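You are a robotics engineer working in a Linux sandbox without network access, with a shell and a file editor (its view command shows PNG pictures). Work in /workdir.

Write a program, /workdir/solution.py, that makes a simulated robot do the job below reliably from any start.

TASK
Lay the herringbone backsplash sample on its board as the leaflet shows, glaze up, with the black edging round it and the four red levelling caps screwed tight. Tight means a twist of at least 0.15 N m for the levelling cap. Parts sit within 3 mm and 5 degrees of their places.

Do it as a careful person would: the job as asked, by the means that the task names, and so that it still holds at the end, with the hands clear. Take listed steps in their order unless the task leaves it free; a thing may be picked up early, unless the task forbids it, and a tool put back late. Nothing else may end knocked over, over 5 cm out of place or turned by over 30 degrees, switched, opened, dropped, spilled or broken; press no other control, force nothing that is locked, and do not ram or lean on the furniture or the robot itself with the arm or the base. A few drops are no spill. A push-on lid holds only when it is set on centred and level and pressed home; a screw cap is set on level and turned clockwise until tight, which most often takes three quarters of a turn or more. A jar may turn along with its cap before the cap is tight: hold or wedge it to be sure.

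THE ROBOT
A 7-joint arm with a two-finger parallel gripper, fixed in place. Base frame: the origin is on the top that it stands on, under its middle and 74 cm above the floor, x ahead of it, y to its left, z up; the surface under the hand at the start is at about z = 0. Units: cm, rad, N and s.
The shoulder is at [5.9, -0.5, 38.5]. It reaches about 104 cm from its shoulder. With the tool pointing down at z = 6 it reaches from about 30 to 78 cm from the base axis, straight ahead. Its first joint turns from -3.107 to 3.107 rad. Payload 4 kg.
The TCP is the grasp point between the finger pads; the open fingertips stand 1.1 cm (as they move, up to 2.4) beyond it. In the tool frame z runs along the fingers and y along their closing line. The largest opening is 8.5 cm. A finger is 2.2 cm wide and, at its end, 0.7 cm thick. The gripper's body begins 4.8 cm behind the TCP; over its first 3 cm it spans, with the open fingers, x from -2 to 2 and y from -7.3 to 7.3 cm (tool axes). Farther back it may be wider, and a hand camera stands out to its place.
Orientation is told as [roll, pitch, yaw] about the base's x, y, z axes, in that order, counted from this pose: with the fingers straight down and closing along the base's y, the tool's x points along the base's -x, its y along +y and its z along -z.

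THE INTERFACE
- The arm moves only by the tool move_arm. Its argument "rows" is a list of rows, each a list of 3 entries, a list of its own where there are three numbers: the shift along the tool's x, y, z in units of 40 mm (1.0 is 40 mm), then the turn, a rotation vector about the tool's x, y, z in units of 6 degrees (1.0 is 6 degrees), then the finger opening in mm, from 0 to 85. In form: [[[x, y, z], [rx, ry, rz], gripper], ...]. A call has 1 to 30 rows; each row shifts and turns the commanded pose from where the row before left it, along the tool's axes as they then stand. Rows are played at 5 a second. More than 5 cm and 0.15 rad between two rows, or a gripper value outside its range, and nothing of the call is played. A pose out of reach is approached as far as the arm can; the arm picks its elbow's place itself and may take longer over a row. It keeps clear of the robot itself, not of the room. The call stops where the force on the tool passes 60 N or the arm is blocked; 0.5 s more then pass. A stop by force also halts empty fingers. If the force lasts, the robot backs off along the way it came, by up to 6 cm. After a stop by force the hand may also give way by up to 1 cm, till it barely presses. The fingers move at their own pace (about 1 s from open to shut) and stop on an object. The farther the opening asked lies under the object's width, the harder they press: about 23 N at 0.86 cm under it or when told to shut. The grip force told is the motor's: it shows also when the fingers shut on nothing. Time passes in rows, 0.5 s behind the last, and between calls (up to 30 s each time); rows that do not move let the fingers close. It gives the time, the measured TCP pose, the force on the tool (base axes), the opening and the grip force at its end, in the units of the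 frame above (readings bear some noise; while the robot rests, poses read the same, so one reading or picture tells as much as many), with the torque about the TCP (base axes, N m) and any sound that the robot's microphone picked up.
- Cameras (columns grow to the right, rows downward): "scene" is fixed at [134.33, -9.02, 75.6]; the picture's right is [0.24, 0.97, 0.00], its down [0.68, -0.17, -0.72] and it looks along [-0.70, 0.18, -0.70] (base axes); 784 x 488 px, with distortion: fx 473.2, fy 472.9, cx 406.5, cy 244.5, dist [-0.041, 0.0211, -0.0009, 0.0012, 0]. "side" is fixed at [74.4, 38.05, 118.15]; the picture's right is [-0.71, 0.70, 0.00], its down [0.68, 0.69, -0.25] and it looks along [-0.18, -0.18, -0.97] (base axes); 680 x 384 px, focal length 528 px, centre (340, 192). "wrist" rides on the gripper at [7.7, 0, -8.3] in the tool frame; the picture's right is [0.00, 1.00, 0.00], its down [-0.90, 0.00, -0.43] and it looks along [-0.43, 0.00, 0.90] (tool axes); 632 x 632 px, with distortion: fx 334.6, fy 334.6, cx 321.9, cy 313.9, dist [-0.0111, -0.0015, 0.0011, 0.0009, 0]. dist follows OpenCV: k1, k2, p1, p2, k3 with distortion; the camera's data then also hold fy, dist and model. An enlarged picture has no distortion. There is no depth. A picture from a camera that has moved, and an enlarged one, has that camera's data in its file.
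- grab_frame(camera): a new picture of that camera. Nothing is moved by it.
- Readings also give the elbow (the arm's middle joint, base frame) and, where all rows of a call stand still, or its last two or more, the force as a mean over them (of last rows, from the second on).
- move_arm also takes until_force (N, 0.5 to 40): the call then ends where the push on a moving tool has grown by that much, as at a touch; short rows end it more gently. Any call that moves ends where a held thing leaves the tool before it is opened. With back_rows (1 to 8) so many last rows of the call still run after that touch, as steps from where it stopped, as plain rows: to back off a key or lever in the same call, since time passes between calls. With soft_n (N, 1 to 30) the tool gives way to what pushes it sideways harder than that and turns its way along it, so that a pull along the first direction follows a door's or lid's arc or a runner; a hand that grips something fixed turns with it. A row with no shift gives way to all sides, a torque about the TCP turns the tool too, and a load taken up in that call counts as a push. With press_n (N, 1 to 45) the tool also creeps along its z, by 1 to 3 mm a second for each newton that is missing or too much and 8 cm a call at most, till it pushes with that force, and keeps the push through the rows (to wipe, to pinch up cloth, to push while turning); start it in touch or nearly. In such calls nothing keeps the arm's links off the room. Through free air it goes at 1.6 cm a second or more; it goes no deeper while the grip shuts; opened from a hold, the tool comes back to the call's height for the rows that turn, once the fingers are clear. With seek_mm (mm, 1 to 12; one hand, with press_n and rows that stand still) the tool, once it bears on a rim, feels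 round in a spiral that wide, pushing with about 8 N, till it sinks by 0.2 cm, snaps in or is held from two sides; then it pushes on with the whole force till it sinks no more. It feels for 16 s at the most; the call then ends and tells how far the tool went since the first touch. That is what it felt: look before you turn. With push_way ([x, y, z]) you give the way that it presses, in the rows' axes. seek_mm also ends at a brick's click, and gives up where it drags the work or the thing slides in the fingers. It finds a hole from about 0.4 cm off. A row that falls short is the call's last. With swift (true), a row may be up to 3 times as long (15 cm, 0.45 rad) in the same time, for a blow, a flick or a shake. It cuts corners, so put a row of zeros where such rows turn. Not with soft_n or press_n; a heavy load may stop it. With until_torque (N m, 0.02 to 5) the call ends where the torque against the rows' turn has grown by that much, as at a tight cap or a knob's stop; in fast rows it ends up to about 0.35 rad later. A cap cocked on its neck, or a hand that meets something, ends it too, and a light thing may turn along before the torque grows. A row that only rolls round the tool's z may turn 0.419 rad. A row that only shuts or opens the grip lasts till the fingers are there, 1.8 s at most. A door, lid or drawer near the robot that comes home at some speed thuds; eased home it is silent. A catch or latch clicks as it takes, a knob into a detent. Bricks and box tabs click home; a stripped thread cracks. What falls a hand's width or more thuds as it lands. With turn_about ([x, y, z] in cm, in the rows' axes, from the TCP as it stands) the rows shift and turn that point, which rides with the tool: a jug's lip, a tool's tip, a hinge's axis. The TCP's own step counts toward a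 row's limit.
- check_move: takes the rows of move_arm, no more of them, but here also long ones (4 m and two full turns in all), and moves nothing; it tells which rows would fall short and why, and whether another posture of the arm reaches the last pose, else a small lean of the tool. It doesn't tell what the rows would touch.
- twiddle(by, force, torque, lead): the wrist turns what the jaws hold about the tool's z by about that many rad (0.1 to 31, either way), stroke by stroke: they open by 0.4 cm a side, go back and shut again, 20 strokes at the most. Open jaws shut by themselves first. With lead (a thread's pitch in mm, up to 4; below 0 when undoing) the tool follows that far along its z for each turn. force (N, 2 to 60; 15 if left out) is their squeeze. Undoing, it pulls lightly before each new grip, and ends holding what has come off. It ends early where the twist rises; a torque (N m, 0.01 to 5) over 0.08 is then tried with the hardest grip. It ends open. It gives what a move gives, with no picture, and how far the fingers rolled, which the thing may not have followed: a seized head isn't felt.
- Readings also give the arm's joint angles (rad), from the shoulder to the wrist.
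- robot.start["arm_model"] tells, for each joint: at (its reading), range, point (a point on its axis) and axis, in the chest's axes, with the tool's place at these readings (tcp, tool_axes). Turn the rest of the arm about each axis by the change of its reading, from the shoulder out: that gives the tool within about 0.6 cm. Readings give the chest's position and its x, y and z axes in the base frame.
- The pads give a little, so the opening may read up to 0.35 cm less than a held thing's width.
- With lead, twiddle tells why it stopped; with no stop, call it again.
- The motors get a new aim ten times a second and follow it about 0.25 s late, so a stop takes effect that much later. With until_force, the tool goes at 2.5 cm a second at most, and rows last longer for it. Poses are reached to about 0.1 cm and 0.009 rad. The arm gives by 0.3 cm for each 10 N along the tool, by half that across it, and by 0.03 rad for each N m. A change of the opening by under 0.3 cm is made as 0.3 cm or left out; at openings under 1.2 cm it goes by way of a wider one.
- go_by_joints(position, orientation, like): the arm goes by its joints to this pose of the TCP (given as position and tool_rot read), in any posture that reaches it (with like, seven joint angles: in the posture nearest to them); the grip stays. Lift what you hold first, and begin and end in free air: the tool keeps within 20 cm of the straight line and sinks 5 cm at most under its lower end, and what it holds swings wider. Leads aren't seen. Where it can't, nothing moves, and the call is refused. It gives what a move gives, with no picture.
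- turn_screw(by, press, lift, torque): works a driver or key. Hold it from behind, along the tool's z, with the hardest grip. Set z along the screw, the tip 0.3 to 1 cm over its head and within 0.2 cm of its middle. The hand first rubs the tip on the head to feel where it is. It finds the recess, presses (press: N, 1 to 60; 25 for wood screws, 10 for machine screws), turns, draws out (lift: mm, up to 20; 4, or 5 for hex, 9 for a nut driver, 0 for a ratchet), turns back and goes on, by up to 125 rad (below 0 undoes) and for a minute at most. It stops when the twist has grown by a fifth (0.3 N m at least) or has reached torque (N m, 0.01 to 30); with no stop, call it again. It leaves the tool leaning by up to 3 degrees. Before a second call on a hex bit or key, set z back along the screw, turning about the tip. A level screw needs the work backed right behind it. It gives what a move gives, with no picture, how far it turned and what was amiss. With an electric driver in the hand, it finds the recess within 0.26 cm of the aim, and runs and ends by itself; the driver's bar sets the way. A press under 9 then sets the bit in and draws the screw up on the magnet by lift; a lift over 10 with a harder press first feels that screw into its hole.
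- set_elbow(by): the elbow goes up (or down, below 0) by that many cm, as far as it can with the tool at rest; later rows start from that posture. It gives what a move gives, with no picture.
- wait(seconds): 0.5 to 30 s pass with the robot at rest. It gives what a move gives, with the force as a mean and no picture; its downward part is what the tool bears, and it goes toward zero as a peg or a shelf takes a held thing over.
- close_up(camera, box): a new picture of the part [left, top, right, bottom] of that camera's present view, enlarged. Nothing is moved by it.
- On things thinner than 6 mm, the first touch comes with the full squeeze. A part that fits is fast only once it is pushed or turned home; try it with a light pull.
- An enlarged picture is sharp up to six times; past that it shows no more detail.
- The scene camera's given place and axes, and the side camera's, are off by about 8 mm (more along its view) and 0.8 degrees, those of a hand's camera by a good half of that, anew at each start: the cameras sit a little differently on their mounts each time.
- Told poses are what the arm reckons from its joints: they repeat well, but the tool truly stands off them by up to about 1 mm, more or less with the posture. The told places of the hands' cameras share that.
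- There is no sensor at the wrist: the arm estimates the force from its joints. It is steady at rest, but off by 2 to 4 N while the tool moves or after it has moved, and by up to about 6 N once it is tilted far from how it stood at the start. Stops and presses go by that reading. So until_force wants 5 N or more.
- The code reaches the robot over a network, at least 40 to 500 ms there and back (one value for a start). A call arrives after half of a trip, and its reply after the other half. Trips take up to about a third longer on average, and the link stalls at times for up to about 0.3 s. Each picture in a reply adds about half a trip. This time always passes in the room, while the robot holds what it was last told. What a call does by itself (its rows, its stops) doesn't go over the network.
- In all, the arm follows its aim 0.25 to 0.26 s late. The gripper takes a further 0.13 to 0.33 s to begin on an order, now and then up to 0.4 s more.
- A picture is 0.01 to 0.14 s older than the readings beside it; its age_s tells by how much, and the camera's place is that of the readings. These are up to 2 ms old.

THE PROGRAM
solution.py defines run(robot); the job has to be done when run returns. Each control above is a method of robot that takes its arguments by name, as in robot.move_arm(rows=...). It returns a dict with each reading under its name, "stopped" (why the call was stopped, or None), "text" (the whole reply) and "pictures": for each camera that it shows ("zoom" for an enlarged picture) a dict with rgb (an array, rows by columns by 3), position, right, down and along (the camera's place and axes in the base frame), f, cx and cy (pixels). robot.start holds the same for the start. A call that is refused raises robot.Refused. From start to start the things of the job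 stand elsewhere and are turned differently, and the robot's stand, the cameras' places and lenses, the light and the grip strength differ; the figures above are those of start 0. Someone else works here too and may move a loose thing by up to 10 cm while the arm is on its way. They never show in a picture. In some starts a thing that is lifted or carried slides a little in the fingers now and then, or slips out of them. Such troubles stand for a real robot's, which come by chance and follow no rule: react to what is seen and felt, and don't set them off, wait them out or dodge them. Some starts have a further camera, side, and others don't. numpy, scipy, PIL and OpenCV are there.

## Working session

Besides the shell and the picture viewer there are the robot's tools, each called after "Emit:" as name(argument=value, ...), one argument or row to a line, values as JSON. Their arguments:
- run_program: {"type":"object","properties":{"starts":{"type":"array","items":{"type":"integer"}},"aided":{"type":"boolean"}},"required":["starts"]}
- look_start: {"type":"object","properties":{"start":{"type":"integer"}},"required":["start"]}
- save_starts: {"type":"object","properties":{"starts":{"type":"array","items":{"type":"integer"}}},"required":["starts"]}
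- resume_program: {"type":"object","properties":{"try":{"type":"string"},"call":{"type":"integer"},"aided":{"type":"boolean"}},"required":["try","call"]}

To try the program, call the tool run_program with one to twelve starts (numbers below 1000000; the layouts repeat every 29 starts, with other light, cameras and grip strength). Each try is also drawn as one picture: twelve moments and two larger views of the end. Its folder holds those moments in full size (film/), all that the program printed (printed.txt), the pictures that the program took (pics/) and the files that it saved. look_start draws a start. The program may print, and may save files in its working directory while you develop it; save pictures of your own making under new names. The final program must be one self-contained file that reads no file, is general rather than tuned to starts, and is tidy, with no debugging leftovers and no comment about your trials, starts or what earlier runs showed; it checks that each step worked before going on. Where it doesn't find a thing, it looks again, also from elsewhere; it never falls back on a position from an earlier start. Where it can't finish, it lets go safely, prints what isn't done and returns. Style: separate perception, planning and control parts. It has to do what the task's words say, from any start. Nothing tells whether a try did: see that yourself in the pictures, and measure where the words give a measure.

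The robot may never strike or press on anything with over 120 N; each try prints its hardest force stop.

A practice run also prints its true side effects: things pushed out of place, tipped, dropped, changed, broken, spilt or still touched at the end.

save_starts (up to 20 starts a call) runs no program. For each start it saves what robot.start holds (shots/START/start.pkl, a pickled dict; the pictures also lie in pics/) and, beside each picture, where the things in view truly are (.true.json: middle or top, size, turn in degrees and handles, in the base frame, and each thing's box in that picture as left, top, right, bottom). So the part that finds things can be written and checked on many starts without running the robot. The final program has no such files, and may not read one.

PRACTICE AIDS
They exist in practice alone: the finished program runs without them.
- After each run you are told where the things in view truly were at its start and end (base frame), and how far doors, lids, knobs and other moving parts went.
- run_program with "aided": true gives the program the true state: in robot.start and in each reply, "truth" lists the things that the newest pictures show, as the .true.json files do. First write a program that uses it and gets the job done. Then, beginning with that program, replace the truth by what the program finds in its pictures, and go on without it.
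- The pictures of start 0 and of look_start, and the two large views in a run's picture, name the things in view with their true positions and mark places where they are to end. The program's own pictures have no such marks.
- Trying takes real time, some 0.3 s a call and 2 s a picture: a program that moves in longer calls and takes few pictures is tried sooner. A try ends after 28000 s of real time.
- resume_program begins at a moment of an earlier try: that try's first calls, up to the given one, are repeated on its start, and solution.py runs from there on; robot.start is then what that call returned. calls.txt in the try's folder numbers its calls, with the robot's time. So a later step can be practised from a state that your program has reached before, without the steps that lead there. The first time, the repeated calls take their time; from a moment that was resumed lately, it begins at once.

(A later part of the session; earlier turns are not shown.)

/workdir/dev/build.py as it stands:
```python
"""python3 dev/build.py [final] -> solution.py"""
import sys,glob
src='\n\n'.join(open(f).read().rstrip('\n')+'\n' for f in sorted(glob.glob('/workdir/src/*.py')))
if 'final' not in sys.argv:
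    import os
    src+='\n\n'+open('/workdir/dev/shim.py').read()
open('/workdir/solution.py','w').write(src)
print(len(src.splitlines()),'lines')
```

```bash
cd /workdir && cat src/c_planning.py
```

```text
# ======================================================================================================
# Planning
# ======================================================================================================

FINGERS_DOWN = np.diag([1.0, -1.0, -1.0])
CLEARANCE = 1.2  # kept between the arm and tall things
LEAST_CLEARANCE = 0.9  # where there is no other way; patches that may be mere marks on the table count as this
CLUTTER_HEIGHT = 13.0
SLIDING_OPENING = 1.6
RELEASE_HEIGHT = TILE_TOP + 0.08  # of the fingertips over the board: just above the tiles next door
SKEW, ROLL_BACK = 0.35, 1.05  # the hand's roll as it takes a rolled edging, and how far it then turns the other way
GENTLE_PITCHES = (0.0, 0.1, -0.1)
STEEP_PITCHES = (0.0, 0.1, -0.1, 0.25, -0.25, 0.4, -0.4, 0.55, 0.7, 0.82)


def hand_axes(angles):
    """Tool axes for heading, pitch and roll. The camera is toward the heading; pitch points the fingers that way."""
    return Rotation.from_euler("ZYX", np.asarray(angles) * [1, -1, 1]).as_matrix() @ FINGERS_DOWN


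def hand_pose(point, heading, pitch=0.0, roll=0.0):
    return Frame(hand_axes((heading, pitch, roll)), np.array(point, float))


def coordinates(pose):
    """x, y, z, heading, pitch and roll, with the heading counted so that it stays within the wrist's range."""
    heading, pitch, roll = Rotation.from_matrix(pose.axes @ FINGERS_DOWN).as_euler("ZYX")
    outward = np.arctan2(pose.origin[1], pose.origin[0])
    return np.array([*pose.origin, outward + wrap(heading - outward), -pitch, roll])


def between(start, end, stride, turn):
    """Coordinates on the straight way between two others, no more than a stride and a turn apart."""
    change = end - start
    count = max(np.linalg.norm(change[:3]) / stride, np.linalg.norm(change[3:]) / turn, 1)
    return np.linspace(start, end, int(np.ceil(count)) + 1)


def raised(pose, by):
    return Frame(pose.axes, pose.origin + by * UP)


def finger_points(opening, behind=(0.0,)):
    """Points on the fingers' inner and outer faces in the tool's frame, that far behind their tips."""
    sides = np.outer((-1, 1), (opening / 2, opening / 2 + FINGER_THICKNESS)).ravel()
    return box_corners(np.linspace(-1, 1, 5) * FINGER_WIDTH / 2, sides, fingertip(opening) - np.array(behind))


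def lowest_finger(pose, opening):
    return pose(finger_points(opening))[:, 2].min()


def hand_balls(opening):
    """Balls (x, y, z, radius) in the tool's frame that wrap the hand and the wrist."""
    half, tip = opening / 2, fingertip(opening)
    balls = [(0, 0, -9, 4.2), (0, 0, -13.5, 4.5), (0, 0, -18, 4.8), (0, 0, -22.5, 4.8), (0, 0, -27, 5.0),
             (-3.8, 0, -10, 2.0), (4.5, 0, -10, 2.5)]
    for side in (-1, 1):
        balls += [(0, side * (half + 0.3), tip - 1.0, 1.2), (0, side * (half + 0.6), tip - 3.0, 1.3),
                  (0, side * (half + 1.2), tip - 5.0, 1.9), (0, side * (3.9 + half / 3), -6.5, 2.2),
                  (7.7, side * 0.9, -9.2, 2.5), (6.0, side * 2.6, -15.5, 2.6)]
    return np.array(balls)


def prism_distance(one, other):
    """The distance from a solid, given the signed distances from its section and from its extent."""
    return np.hypot(np.maximum(one, 0), np.maximum(other, 0)) + np.minimum(np.maximum(one, other), 0)


def leaflet_distance(leaflet, points):
    """The distance from the sheet, from the foot that it stands on and from the strut between them."""
    x, y, z = np.moveaxis(leaflet.local(points), -1, 0)
    out, up = x * np.cos(SHEET_LEAN) + z * np.sin(SHEET_LEAN), z * np.cos(SHEET_LEAN) - x * np.sin(SHEET_LEAN)
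    sheet = prism_distance(np.abs(out) - 0.3, up - SHEET_HEIGHT - 0.2)
    foot = prism_distance(np.abs(x + STAND_DEPTH / 2) - STAND_DEPTH / 2, z - 0.3)
    strut = np.maximum.reduce([out, up - SHEET_HEIGHT, -x - STAND_DEPTH])
    return np.minimum(prism_distance(np.minimum(sheet, foot), np.abs(y) - SHEET_WIDTH / 2),
                      prism_distance(strut, np.abs(y) - 12))


class Linkage:
    """The arm as upper arm, forearm and hand, with the elbow up."""

    def __init__(self, start):
        model = start["arm_model"]
        chest = Frame(np.array(start["chest axes"], float).T, np.array(start["chest position"], float))
        points, axes = chest([*model["point"], model["tcp"]]), np.array(model["axis"]) @ chest.axes.T
        self.shoulder = np.array([*points[0, :2], points[1, 2]])
        self.upper, self.fore, self.hand = (abs((points[i + 2] - points[i]) @ axes[i + 1]) for i in (1, 3, 5))
        self.most_bend = model["range"][3][1] - 0.08

    def solve(self, origins, fingers):
        """Azimuth, the upper arm's lean, the elbow's bend, and where the elbow and the wrist are."""
        wrist = origins - self.hand * fingers
        reach = wrist - self.shoulder
        span, azimuth = np.linalg.norm(reach, axis=1), np.arctan2(reach[:, 1], reach[:, 0])
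        bend = np.arccos(np.clip((span ** 2 - self.upper ** 2 - self.fore ** 2) / (2 * self.upper * self.fore), -1, 1))
        lean = np.arccos(reach[:, 2] / span) - np.arctan2(self.fore * np.sin(bend),
                                                          self.upper + self.fore * np.cos(bend))
        upward = np.column_stack([np.sin(lean) * np.cos(azimuth), np.sin(lean) * np.sin(azimuth), np.cos(lean)])
        return azimuth, lean, bend, self.shoulder + self.upper * upward, wrist

    def posture(self, pose):
        """Joint angles near to those for a pose that is upright or leans along its heading."""
        azimuth, lean, bend, _, _ = (value[0] for value in self.solve(pose.origin[None], pose.axes[None, :, 2]))
        fingers = np.arctan2(pose.axes[:, 2] @ direction(azimuth), pose.axes[2, 2]) % (2 * np.pi)
        turn = wrap(coordinates(pose)[3] - azimuth)
        return [float(angle) for angle in (azimuth, lean, 0, bend, 0, fingers - lean - bend, turn)]

    def links(self, rows, fingers):
        """Whether each row of coordinates is in easy reach, and points along the arm for it."""
        azimuth, _, bend, elbow, wrist = self.solve(rows[:, :3], fingers)
        wrist_bend = np.arccos(np.clip(((wrist - elbow) * fingers).sum(axis=1) / self.fore, -1, 1))
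        easy = ((bend > 0.33) & (bend < self.most_bend) & (wrist_bend < 1.9)
                & (np.abs(rows[:, 3] - azimuth) < 2.45) & (np.abs(azimuth) < 1.8))
        points = [elbow + share * (wrist - elbow) for share in np.linspace(0, 1, 8)]
        points += [elbow + share * (self.shoulder - elbow) for share in np.linspace(0.1, 0.6, 6)]
        return easy, np.stack(points, axis=1)


def top_of(part):
    return heights(part.kind, part.frame).max()


@dataclass
class Scene:
    """What is known of the work: `laid` holds the part that lies in each finished place."""
    board: Frame
    leaflet: Frame
    table: Table = None
    loose: list = field(default_factory=list)
    laid: dict = field(default_factory=dict)

    def move_board(self, board):
        change, self.board = board * self.board.inverse(), board
        for part in self.laid.values():
            part.frame = change * part.frame

    def wanted(self, kind):
        return sum(place.kind is kind and place not in self.laid for place in PLACES)

    def lacks(self, kind):
        """Whether fewer parts of the kind are known for sure than are wanted."""
        return self.wanted(kind) > sum(part.kind is kind and part.score > 0 and not part.failures
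                                       for part in self.loose)

    def is_on_stud(self, part):
        gaps = np.linalg.norm(self.board.local(part.frame.origin)[:2] - STUDS, axis=1)
        return part.kind is CAP and part.frame.lean < 0.4 and gaps.min() < 0.9

    def low_distance(self, points, but=None):
        """The distance from the board with its rim, spacers and studs, and from the parts."""
        z, outside = points[..., 2], board_distance(self.board, points)
        rim = np.maximum(outside, -outside - RIM_WIDTH)
        gaps = [prism_distance(outside, z - BED), prism_distance(rim, z - RIM_TOP)]
        for middles, radius, top in ((STUDS, STUD_RADIUS, STUD_TOP), (SPACERS[:, :2], SPACER_RADIUS, RIM_TOP)):
            nearest = np.linalg.norm(self.board.local(points)[..., None, :2] - middles, axis=-1).min(axis=-1)
            gaps.append(prism_distance(nearest - radius, z - top))
        gaps += [prism_distance(part_distance(part, points), z - top_of(part))
                 for part in (*self.loose, *self.laid.values()) if part is not but]
        return np.min(gaps, axis=0)

    def travel_height(self):
        """How high the underside of a carried part has to be."""
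        return max([STUD_TOP, *map(top_of, (*self.loose, *self.laid.values()))]) + 0.9

    def above(self, pose, part):
        """The tool's pose at a part, raised as far as that part has to be for travel."""
        return raised(pose, self.travel_height() - heights(part.kind, part.frame).min())


@dataclass
class Move:
    """A part is to be carried to `goal`; or slid there along `track`, or by `nudges`, with the fingers on its top."""
    part: Part
    hold: Frame  # the tool in the part's frame
    opening: float
    goal: Frame
    cost: float
    place: Place = None
    track: list = None
    nudges: list = None

    @property
    def first_pose(self):
        return self.part.frame * self.hold


def holds(kind, pitches, astray=False):
    """(cost, the tool in the part's frame) for the ways of gripping a part across its width.

    A part that has gone astray may have to be taken farther from its middle, or with a smaller bite.
    """
    offsets = (0,) if kind is CAP else (0, -0.7, 0.7) if kind.length == kind.width else (0, -1, 1, -2.1, 2.1)
    if astray and kind is not CAP:
        offsets += (-0.3 * kind.length, 0.3 * kind.length)
    leans = [(pitch, 0.0) for pitch in pitches]
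    if kind.shape == "edging":
        leans += [(0.0, roll) for roll in (-0.08, 0.08, -0.16, 0.16)]
    lifts = (0, 0.2, 0.4) if astray else (0,)
    for turn, offset, (pitch, roll), lift in itertools.product(kind.turns, offsets, leans, lifts):
        pose = hand_pose(direction(turn) * (offset + np.sin(pitch) * FINGER_WIDTH / 2), turn, pitch, roll)
        pose = pose.nudged([0, 0, -fingertip(kind.grip_width), 0, 0, 0])
        height = kind.grip_height - min(abs(pitch), 0.1) * 1.2 + lift
        yield 1.5 * abs(offset) + 40 * abs(pitch) + 60 * abs(roll) + 20 * lift, raised(
            pose, height - lowest_finger(pose, kind.grip_width))


def cap_righting_holds(cap):
    """(cost, hold) for gripping a toppled cap, whose axis leans toward its x, from the side of its top."""
    for slant, (heading, sign) in itertools.product((0.0, 0.2, 0.4, 0.6, 0.8), ((np.pi, -1), (0.0, 1))):
        across = cap.frame.lean - slant  # between the fingers and the cap's axis
        if cap.is_upturned:
            tip = np.array([np.sin(across), 0, CAP_FLANGE / 2 - np.cos(across)])
        else:
            across = np.clip(across, 0, QUARTER)
            tip = np.array([0.5 * np.sin(across), 0, 0.8 + np.sin(across) * FINGER_WIDTH / 2])
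        if sign * slant < 0.65:
            yield 5 * abs(slant - 0.6), hand_pose(tip, heading, sign * across).nudged(
                [0, 0, -fingertip(cap.grip_width), 0, 0, 0])


def edging_righting_holds(edging):
    """(cost, hold) for gripping a rolled edging askew, so that the hand has room to roll it back."""
    skew = SKEW * np.sign(edging.roll)
    for (heading, sign), offset in itertools.product(((0, 1), (np.pi, -1)), (0, -1.5, 1.5, -3, 3)):
        yield abs(offset), hand_pose((offset, 0, 0.78), heading, 0, sign * skew).nudged(
            [0, 0, -fingertip(edging.grip_width), 0, 0, 0])


def ways_to_hold(part, pitches):
    """(cost, hold) for the part as it lies."""
    if part.kind is CAP and part.is_toppled:
        return list(cap_righting_holds(part))
    usual = list(holds(part.kind, pitches, part.astray))
    return [*edging_righting_holds(part), *((cost + 50, hold) for cost, hold in usual)] if part.roll else usual


def is_askew(hold):
    return abs(hold.axes[2, 1]) > 0.8 * SKEW


def pressing_pose(point, heading, pitch, opening):
    """The tool with the lowest edge of its fingertips on a point."""
    edge = [-np.sign(pitch) * FINGER_WIDTH / 2, 0, fingertip(opening)]
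    return hand_pose(point - hand_axes((heading, pitch, 0)) @ edge, heading, pitch)


def squared(hold):
    """The hold once the closing pads have rolled the part square to them; in a skew grip friction prevents that."""
    roll = 0.0 if is_askew(hold) else np.arcsin(hold.axes[2, 1])
    return hold.nudged([0, 0, fingertip(0), roll, 0, 0]).nudged([0, 0, -fingertip(0), 0, 0, 0])


def landing_lean(part, hold):
    """How a shifted part is set down: level, or if it is toppled so that it falls onto its next face."""
    if is_askew(hold):
        edge = Frame.level(0, np.sign(part.roll) * part.kind.width / 2)
        frame = edge.nudged([0, 0, 0, -np.sign(part.roll) * ROLL_BACK, 0, 0]) * edge.inverse()
        return raised(frame, max(-lowest_finger(frame * hold, part.grip_width + 0.8), 0))
    if part.kind is not CAP or not part.is_toppled:
        return Frame.level(0, 0)
    lean = np.clip(np.arccos(-hold.axes[2, 2]) - 0.6, 0, 2.1 if part.is_upturned else 0.55)
    frame = Frame.level(0, 0).nudged([0, 0, 0, 0, lean, 0])
    return raised(frame, -frame(np.vstack(cap_solids()))[:, 2].min())


def release_pose(move, hold):
    """Where the tool lets go of a part that it holds in that way."""
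    pose = move.goal * hold
    if move.place is None or move.part.kind is CAP:
        return pose
    return raised(pose, max(RELEASE_HEIGHT - lowest_finger(pose, move.part.grip_width), 0))


def away_from_studs(place):
    """The direction, in the board's frame, that takes a part off the studs beside its place, not under it."""
    frame, push = Frame.level(place.x, place.y, 0, place.angle), np.zeros(3)
    half = np.array([place.kind.length, place.kind.width, 0]) / 2
    for stud in frame.local(np.column_stack([STUDS, np.zeros(4)])):
        gap = np.clip(stud, -half, half) - stud
        if 0 < np.linalg.norm(gap) < 0.6:
            push += frame.axes @ gap / np.linalg.norm(gap)
    return np.clip(push, -1, 1)


def away_from_rim(place):
    """The direction, in the board's frame, from the rim's square edge toward the spacers' slopes."""
    corners = Frame.level(place.x - RIM_MIDDLE[0], place.y - RIM_MIDDLE[1], 0, place.angle)(part_corners(place.kind))
    near = np.abs(corners[:, :2]) > RIM_INSIDE - 0.2
    return np.array([*-np.sign((np.sign(corners[:, :2]) * near).sum(axis=0)), 0])


def towards(board, frame):
    """The direction across a part that points to the middle of the board."""
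    return frame.axes[:, 1] * np.sign(frame.local(board.origin)[1])


def tile_nudges(frame, target):
    """Small steps that take a tile from where it lies to its cell, and then once round it."""
    turn = min((wrap(target.angle + QUARTER * count - frame.angle) for count in range(4)), key=abs)
    start, end = np.array([*frame.origin[:2], frame.angle]), np.array([*target.origin[:2], frame.angle + turn])
< truncated lines 303-374 >
...           if room:
                yield costs[index] + 3 * (1.4 - room), ways[index], part.grip_width + room

    def laying(self, part, place):
        """The best move that takes the part straight to its place, or None."""
        scene, moves = self.scene, []
        if part.is_toppled:
            return None
        bias = 0.04 * away_from_studs(place) + 0.1 * away_from_rim(place)
        target = place_frame(scene.board * Frame.level(*bias), place)
        studs = scene.board(np.column_stack([STUDS, np.zeros(4)]))
        pitches = (0.0,) if part.kind is CAP else GENTLE_PITCHES
        for cost, hold, opening in itertools.islice(self.grips(part, pitches), 24):
            options = [Move(part, hold, opening, target * Frame.level(0, 0, 0, turn), cost, place)
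                       for turn in part.kind.turns]
            poses = [release_pose(move, squared(hold)) for move in options]
            for move, pose, strain in zip(options, poses, self.strain(poses, WIDEST if part.kind is CAP else opening)):
                fingers = pose(finger_points(part.grip_width + 0.4))
                if np.isfinite(strain) and np.linalg.norm((fingers[:, None] - studs)[..., :2], axis=-1).min() > 0.85:
                    moves.append(replace(move, cost=cost + strain))
        return min(moves, key=lambda move: move.cost, default=None)

    def is_handy(self, part, frame):
        """Whether the part could be gripped from straight above, with reach to spare, if it lay there."""
        if not 27 < np.linalg.norm((frame.origin - self.linkage.shoulder)[:2]) < 70.5:
            return False
        poses = [frame * hold for cost, hold in holds(part.kind, (0.0,)) if cost == 0]
        strains = self.strain(poses, WIDEST)
        return any(strain < 4 and self.finger_room(pose, part) >= 1.0 for pose, strain in zip(poses, strains))

    def obstacles(self, part, margin):
        """A lookup of what lies at points round the part: one bit for each loose part, the top bit for the rest."""
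        scene, scale, half = self.scene, 4, 200
        steps = np.arange(-half, half + 1) / scale
        points = box_corners(steps, steps, (0,)).reshape(len(steps), -1, 3) + part.frame.origin * [1, 1, 0]
        fixed = np.minimum.reduce([board_distance(scene.board, points), leaflet_distance(scene.leaflet, points) - 0.7,
                                   scene.table.room(points)])
        bits = (fixed < margin).astype(np.int64) << 62
        for index, other in enumerate(scene.loose[:62]):
            if other is not part:
                bits |= (part_distance(other, points) < margin).astype(np.int64) << index

        def lookup(places):
            """For x, y and angle of the part along the last axis, the bits of all that it would touch."""
            x, y = np.meshgrid(np.linspace(-0.5, 0.5, int(part.kind.length / 1.3) + 2) * part.kind.length,
                               np.linspace(-0.5, 0.5, 4) * part.kind.width)
            spots = (places[..., :1] + 1j * places[..., 1:2] - complex(*part.frame.origin[:2])
                     + (x + 1j * y).ravel() * np.exp(1j * places[..., 2:])) * scale
            rows, columns = (np.clip(np.rint(v).astype(int) + half, 0, 2 * half) for v in (spots.real, spots.imag))
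            return np.bitwise_or.reduce(bits[rows, columns], axis=-1)
        return lookup

    def places_round(self, part, radius, spacing, turns):
        """x, y and angle for the part at places within easy reach, and what it costs to bring it there."""
        steps = np.arange(-radius, radius + 0.1, spacing)
        change = box_corners(steps, steps, turns)
        places = change + [*part.frame.origin[:2], part.frame.angle]
        span = np.linalg.norm(places[:, :2] - self.linkage.shoulder[:2], axis=1)
        cost = np.hypot(change[:, 0], change[:, 1]) + 8 * np.abs(change[:, 2])
        order = [i for i in np.argsort(cost) if 27 < span[i] < 70.5]
        return places[order], cost[order]

    def slides(self, part):
        """(move, the parts in its way) for straight slides that make a tile handy, those least hindered first."""
        ends, costs = self.places_round(part, 33, 1.5, np.radians([0, -15, 15, -30, 30, -50, 50, -70, 70]))
        start, lookup = np.array([*part.frame.origin[:2], part.frame.angle]), self.obstacles(part, 0.4)
        met = self.obstacles(part, 1.5)(ends)
        for share in np.linspace(0.06, 1, 16):
            met |= lookup(start + share * (ends - start))
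        costs = costs + [np.inf if bits >> 62 else 100 * bin(bits).count("1") for bits in met]
        for index in np.argsort(costs)[:min(np.isfinite(costs).sum(), 300)]:
            blockers = [other for bit, other in enumerate(self.scene.loose[:62]) if met[index] >> bit & 1]
            others = [other for other in self.scene.loose if other not in blockers]
            unhindered = Planner(self.linkage, replace(self.scene, loose=others))
            goal = Frame.level(*ends[index, :2], 0, ends[index, 2])
            track = unhindered.is_handy(part, goal) and unhindered.track(part, goal)
            if track:
                hold = part.frame.inverse() * track[0]
                yield Move(part, hold, SLIDING_OPENING, goal, 20 + costs[index], track=track), blockers

    def track(self, part, goal):
        """Poses for fingers that press on a tile, if need be near its end, and take it to the goal; or None."""
        turn, stretch = wrap(goal.angle - part.frame.angle), (part.kind.length - part.kind.width) / 2
        outward = np.arctan2(part.frame.origin[1], part.frame.origin[0] - self.linkage.shoulder[0])
        near_end = -np.sign(part.frame.axes[:, 0] @ direction(outward)) * (stretch + 0.8)
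        pitches = np.array([*STEEP_PITCHES[3:], 0.95])
        for along, swing in itertools.product((0, near_end), (0, -0.25, 0.25, -0.5, 0.5, -0.8, 0.8, -1.3, 1.3)):
            ends = np.array([[*frame([along, 0, part.kind.height]), outward + swing + turned]
                             for frame, turned in ((part.frame, 0), (goal, turn))])
            usable = [pitches[np.isfinite(self.strain([pressing_pose(end[:3], end[3], pitch, SLIDING_OPENING)
                                                       for pitch in pitches], SLIDING_OPENING, 4))] for end in ends]
            pairs = sorted((pair for pair in itertools.product(*usable) if pair[0] * pair[1] > 0),
                           key=lambda pair: abs(pair[0]) + 2 * abs(pair[0] - pair[1]))
            for pair in pairs[:4]:
                poses = [pressing_pose(row[:3], *row[3:], SLIDING_OPENING)
                         for row in np.linspace(*np.column_stack([ends, pair]), 13)]
                if (np.isfinite(self.strain(poses, SLIDING_OPENING, 4).max())
                        and all(self.body_is_clear(pose, part, SLIDING_OPENING) for pose in poses)):
                    return poses
        return None

    def shifting(self, part, keep_clear=None):
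        """A move that sets the part down on a free spot where it is handy, or None."""
        grips = list(itertools.islice(self.grips(part, STEEP_PITCHES), 4))
        if not grips:
            return None
        spots, costs = self.places_round(part, 42, 2.0, np.radians(np.arange(-90, 91, 30)))
        free = self.obstacles(part, 3.5 if part.is_toppled else 2.0)(spots) == 0
        leans = [landing_lean(part, hold) for _, hold, _ in grips]
        for spot, cost in zip(spots[free], costs[free]):
            level = Frame.level(*spot[:2], 0, spot[2])
            if keep_clear is not None and part_distance(Part(part.kind, level), keep_clear).min() < 7:
                continue
            strains = self.strain([level * lean * hold for lean, (_, hold, _) in zip(leans, grips)], WIDEST)
            for lean, (effort, hold, opening), strain in zip(leans, grips, strains):
                if strain < 25 and self.finger_room(level * lean * hold, part) >= 1.0 and self.is_handy(part, level):
                    return Move(part, hold, opening, level * lean, 50 + effort + cost)
        return None

    def fetching(self, part, depth=2):
        """A move that brings a part nearer to being handy: of that part, or of one in its way; or None."""
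        slidable = part.kind.shape == "tile" and not part.astray
        slide, blockers = next(self.slides(part), (None, ())) if slidable else (None, ())
        if slide and not blockers:
            return slide
        move = self.shifting(part)
        if move or not depth:
            return move
        way = np.linspace(part.frame.origin, slide.goal.origin, 12) if slide else part.frame.origin[None]
        beside = [p for p in self.scene.loose
                  if p is not part and part_distance(p, part.frame(part_corners(part.kind))).min() < 3]
        for other in sorted(blockers or beside, key=lambda p: np.linalg.norm(p.frame.origin)):
            move = self.shifting(other, way) or self.fetching(other, depth - 1)
            if move:
                return replace(move, cost=move.cost + 100)
        return None

    def nudging(self, part, place):
        """A move for a tile that has just missed its cell, or None."""
        target = place_frame(self.scene.board, place)
        miss = target.inverse() * part.frame
        if (part.kind.shape == "tile" and np.linalg.norm(miss.origin[:2]) < 2.0 and miss.origin[2] < 1.3
                and np.abs(wrap(miss.angle + part.kind.turns)).min() < 0.3):
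            return Move(part, None, 0.0, target, 0.0, place, nudges=tile_nudges(part.frame, target))
        return None

    def next_move(self, place):
        """The next thing to do so that a part comes to the place, or None. Strays are dealt with first."""
        movable = [part for part in self.scene.loose if part.failures < 4]
        strays = [part for part in movable if part.astray]
        for parts in (strays, movable):
            suited = [part for part in parts if part.kind is place.kind]
            for plan, chosen in ((lambda part: self.nudging(part, place), suited),
                                 (lambda part: self.laying(part, place), suited),
                                 (self.fetching, strays if parts is strays else suited)):
                moves = [move for move in map(plan, chosen) if move]
                if moves:
                    return min(moves, key=lambda move: move.cost + 15 * (move.part.failures + (not move.part.score)))
        return None

    def touching(self, point, angle, opening, near):
        """A pose, as like `near` as may be, with the fingertips on a point and square to that angle; or None."""
        options = box_corners(angle + QUARTER * np.arange(4), (0, 0.1, -0.1, 0.25), (0,))[:, :2]
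        poses = [pressing_pose(point, heading, pitch, opening) for heading, pitch in options]
        costs = 8 * np.abs(wrap(options[:, 0] - coordinates(near)[3])) + 150 * np.abs(options[:, 1])
        costs += self.strain(poses, opening)
        return poses[np.argmin(costs)] if np.isfinite(costs).any() else None

    def viewpoint(self, point, distance, near, mount):
        """A pose, as like `near` as may be, from which the wrist camera sees the point above the fingers."""
        heading, pitch = coordinates(near)[3:5]
        options = box_corners((0, -0.5, 0.5, -1, 1, -1.6, 1.6, -2.4, 2.4), (0, 0.2, -0.2, 0.45, -0.45, 0.7),
                              (1, 1.4, 2))
        poses, costs = [], []
        for (turn, lean, stretch), rise in itertools.product(options, (0.14, 0.4)):
            pose = hand_pose(np.zeros(3), heading + turn, np.clip(pitch + lean, -0.45, 0.85))
            sight = mount(distance * stretch * np.array([0, -np.sin(rise), np.cos(rise)]))
            poses.append(Frame(pose.axes, point - pose(sight)))
            costs.append(6 * abs(turn) + 8 * abs(lean) + 8 * (stretch - 1) + 4 * rise)
        costs = costs + self.strain(poses, WIDEST, 0)
        for index in np.argsort(costs)[:np.isfinite(costs).sum()]:
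            line = np.linspace(poses[index](mount.origin), point, 30)[:-3]
            if (lowest_finger(poses[index], 0) > self.scene.travel_height()
                    and leaflet_distance(self.scene.leaflet, line).min() > 2):
                return poses[index]
        return None

    def route(self, start, goal, opening, load=None):
        """Poses to pass on a free way to the goal, as low and as short as may be; or None."""
        first, last = coordinates(start), coordinates(goal)
        roomy = min(CLEARANCE, *self.clearance([first, last], opening, load))
        for needed, count in ((roomy, 600), (roomy, 2000), (min(roomy, LEAST_CLEARANCE), 2000)):
            def is_free(a, b):
                return self.clearance(between(a, b, 1.5, 0.1), opening, load).min() > needed - 0.05

            if is_free(first, last):
                return [goal]
            stops = self.roadmap_way(first, last, count, needed, opening, load)
            way, at = [], 0
            while stops and at < len(stops) - 1:
                at = max(i for i in range(at + 1, len(stops)) if i == at + 1 or is_free(stops[at], stops[i]))
                way.append(hand_pose(stops[at][:3], *stops[at][3:]))
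            if way:
                return way
        return None

    def roadmap_way(self, first, last, count, needed, opening, load):
        """The shortest free chain through coordinates that are strewn round the straight way; or None."""
        random = np.random.default_rng(count)
        shares = np.clip(random.uniform(-0.2, 1.2, (count, 2)), 0, 1)
        nodes = first + shares[:, [0, 0, 0, 1, 0, 0]] * (last - first)
        nodes[:, :2] += random.normal(size=(count, 2)) * random.choice([3, 8, 16], (count, 1))
        nodes[:, 3] += random.normal(size=count) * random.choice([0, 0.6], count)
        leans = random.choice([0, 0, 0, 0.25, -0.25], count)
        nodes[:, 4] += leans
        nodes[:, 2] += random.choice([0, 0, 0, 0, 9, 19, 29], count) + np.abs(leans) * (load[0].length if load else 4)
        nodes = np.vstack([first, last, nodes[self.clearance(nodes, opening, load) > needed]])
        scaled = nodes * [1, 1, 1, 10, 20, 20]
        lengths, near = (found[:, 1:] for found in cKDTree(scaled).query(scaled, min(13, len(nodes))))
        rows = np.linspace(nodes[:, None], nodes[near], 10)[1:-1].reshape(-1, 6)
        gaps = np.concatenate([self.clearance(chunk, opening, load) for chunk in np.array_split(rows, 8)])
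        one, slot = np.nonzero(gaps.reshape(8, *near.shape).min(axis=0) > needed - 0.05)
        heights = nodes[one, 2] + nodes[near[one, slot], 2]
        costs = lengths[one, slot] * (heights if load else 1) + 1e-6
        graph = csr_matrix((costs, (one, near[one, slot])), shape=(len(nodes),) * 2)
        onward, chain = dijkstra(graph, directed=False, indices=1, return_predecessors=True)[1], [0]
        while chain[-1] not in (1, -9999):
            chain.append(onward[chain[-1]])
        return list(nodes[chain]) if chain[-1] == 1 else None
```

```bash
cd /workdir && python3 dev/build.py && ls runs | tail -20
```

```text
2394 lines
018_start2905
018_start2906
018_start2907
019_start2908
019_start2909
019_start2910
019_start2911
019_start2912
019_start2933
020_start2908
021_start2908
022_start2908
023_start2913
023_start2914
023_start2915
023_start2916
023_start2917
023_start2918
023_start2919
023_start2920
```

Emit:
resume_program(
  try="023_start2917",
  call=385,
)

```text
start 2917: the program ran to its end; ended at 1793 s after 540 calls; force stops 0; side effects: none; picture: runs/024_start2917/film.png
truly, at the start (base frame, cm): tile sample board middle [54.9, 17.4, 2.1], turned 135.0 degrees; white half tile middle [47.3, 42.0, 0.5], turned 139.0 degrees; white tile middle [82.7, 10.0, 0.5], turned 81.0 degrees; white tile middle [89.8, -0.2, 0.5], turned 157.0 degrees; white tile middle [75.4, 1.9, 0.5], turned 137.0 degrees; white tile middle [90.1, -17.9, 0.5], turned 128.0 degrees; white half tile middle [38.8, 30.9, 0.5], turned -42.0 degrees; green tile middle [69.7, -2.6, 0.5], turned 138.0 degrees; green half tile middle [58.9, 37.4, 0.5], turned -122.0 degrees; green tile middle [75.2, -15.1, 0.5], turned 144.0 degrees; green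 tile middle [62.3, -8.2, 0.5], turned 138.0 degrees; green half tile middle [21.9, 22.6, 0.5], turned 94.0 degrees; green tile middle [64.6, -23.6, 0.5], turned -145.0 degrees; short black edging middle [27.2, 39.4, 0.8], turned 141.0 degrees; short black edging middle [6.8, 45.9, 0.8], turned -56.0 degrees; long black edging middle [21.2, 45.0, 0.8], turned 140.0 degrees
truly, at the end (base frame, cm): tile sample board middle [54.9, 17.4, 2.1], turned 135.0 degrees; white half tile middle [61.4, 23.8, 2.1], turned 135.0 degrees; white tile middle [55.6, 25.6, 2.1], turned 45.0 degrees; white tile middle [55.6, 10.4, 2.1], turned -135.0 degrees; white tile middle [63.2, 10.4, 2.1], turned -135.0 degrees; white tile middle [48.0, 25.7, 2.1], turned -135.0 degrees; white half tile middle [49.9, 12.3, 2.1], turned -47.0 degrees; green tile middle [59.5, 18.0, 2.1], turned 135.0 degrees; green half tile middle [53.7, 31.4, 2.1], turned -135.0 degrees; green tile middle [67.1, 18.0, 2.1], turned 134.0 degrees; green tile middle [44.1, 18.0, 2.1], turned 135.0 degrees; green half tile middle [57.5, 4.6, 2.1], turned 135.0 degrees; green tile middle [51.8, 18.0, 2.1], turned 135.0 degrees; short black edging middle [25.9, 37.7, 0.7], turned -40.0 degrees; short black edging middle [65.7, 7.6, 2.4], turned -45.0 degrees; long black edging middle [47.3, 9.7, 2.4], turned 45.0 degrees
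Stopped: short edging at (14.4, 0.2) on the board: the fingers did not close on the part
Not done: short edging at (14.4, 0.2) on the board
Not done: levelling cap at (-8.1, 5.4) on the board
Not done: levelling cap at (8.1, 5.4) on the board
Not done: levelling cap at (-8.1, -5.4) on the board
Not done: levelling cap at (8.1, -5.4) on the board
```

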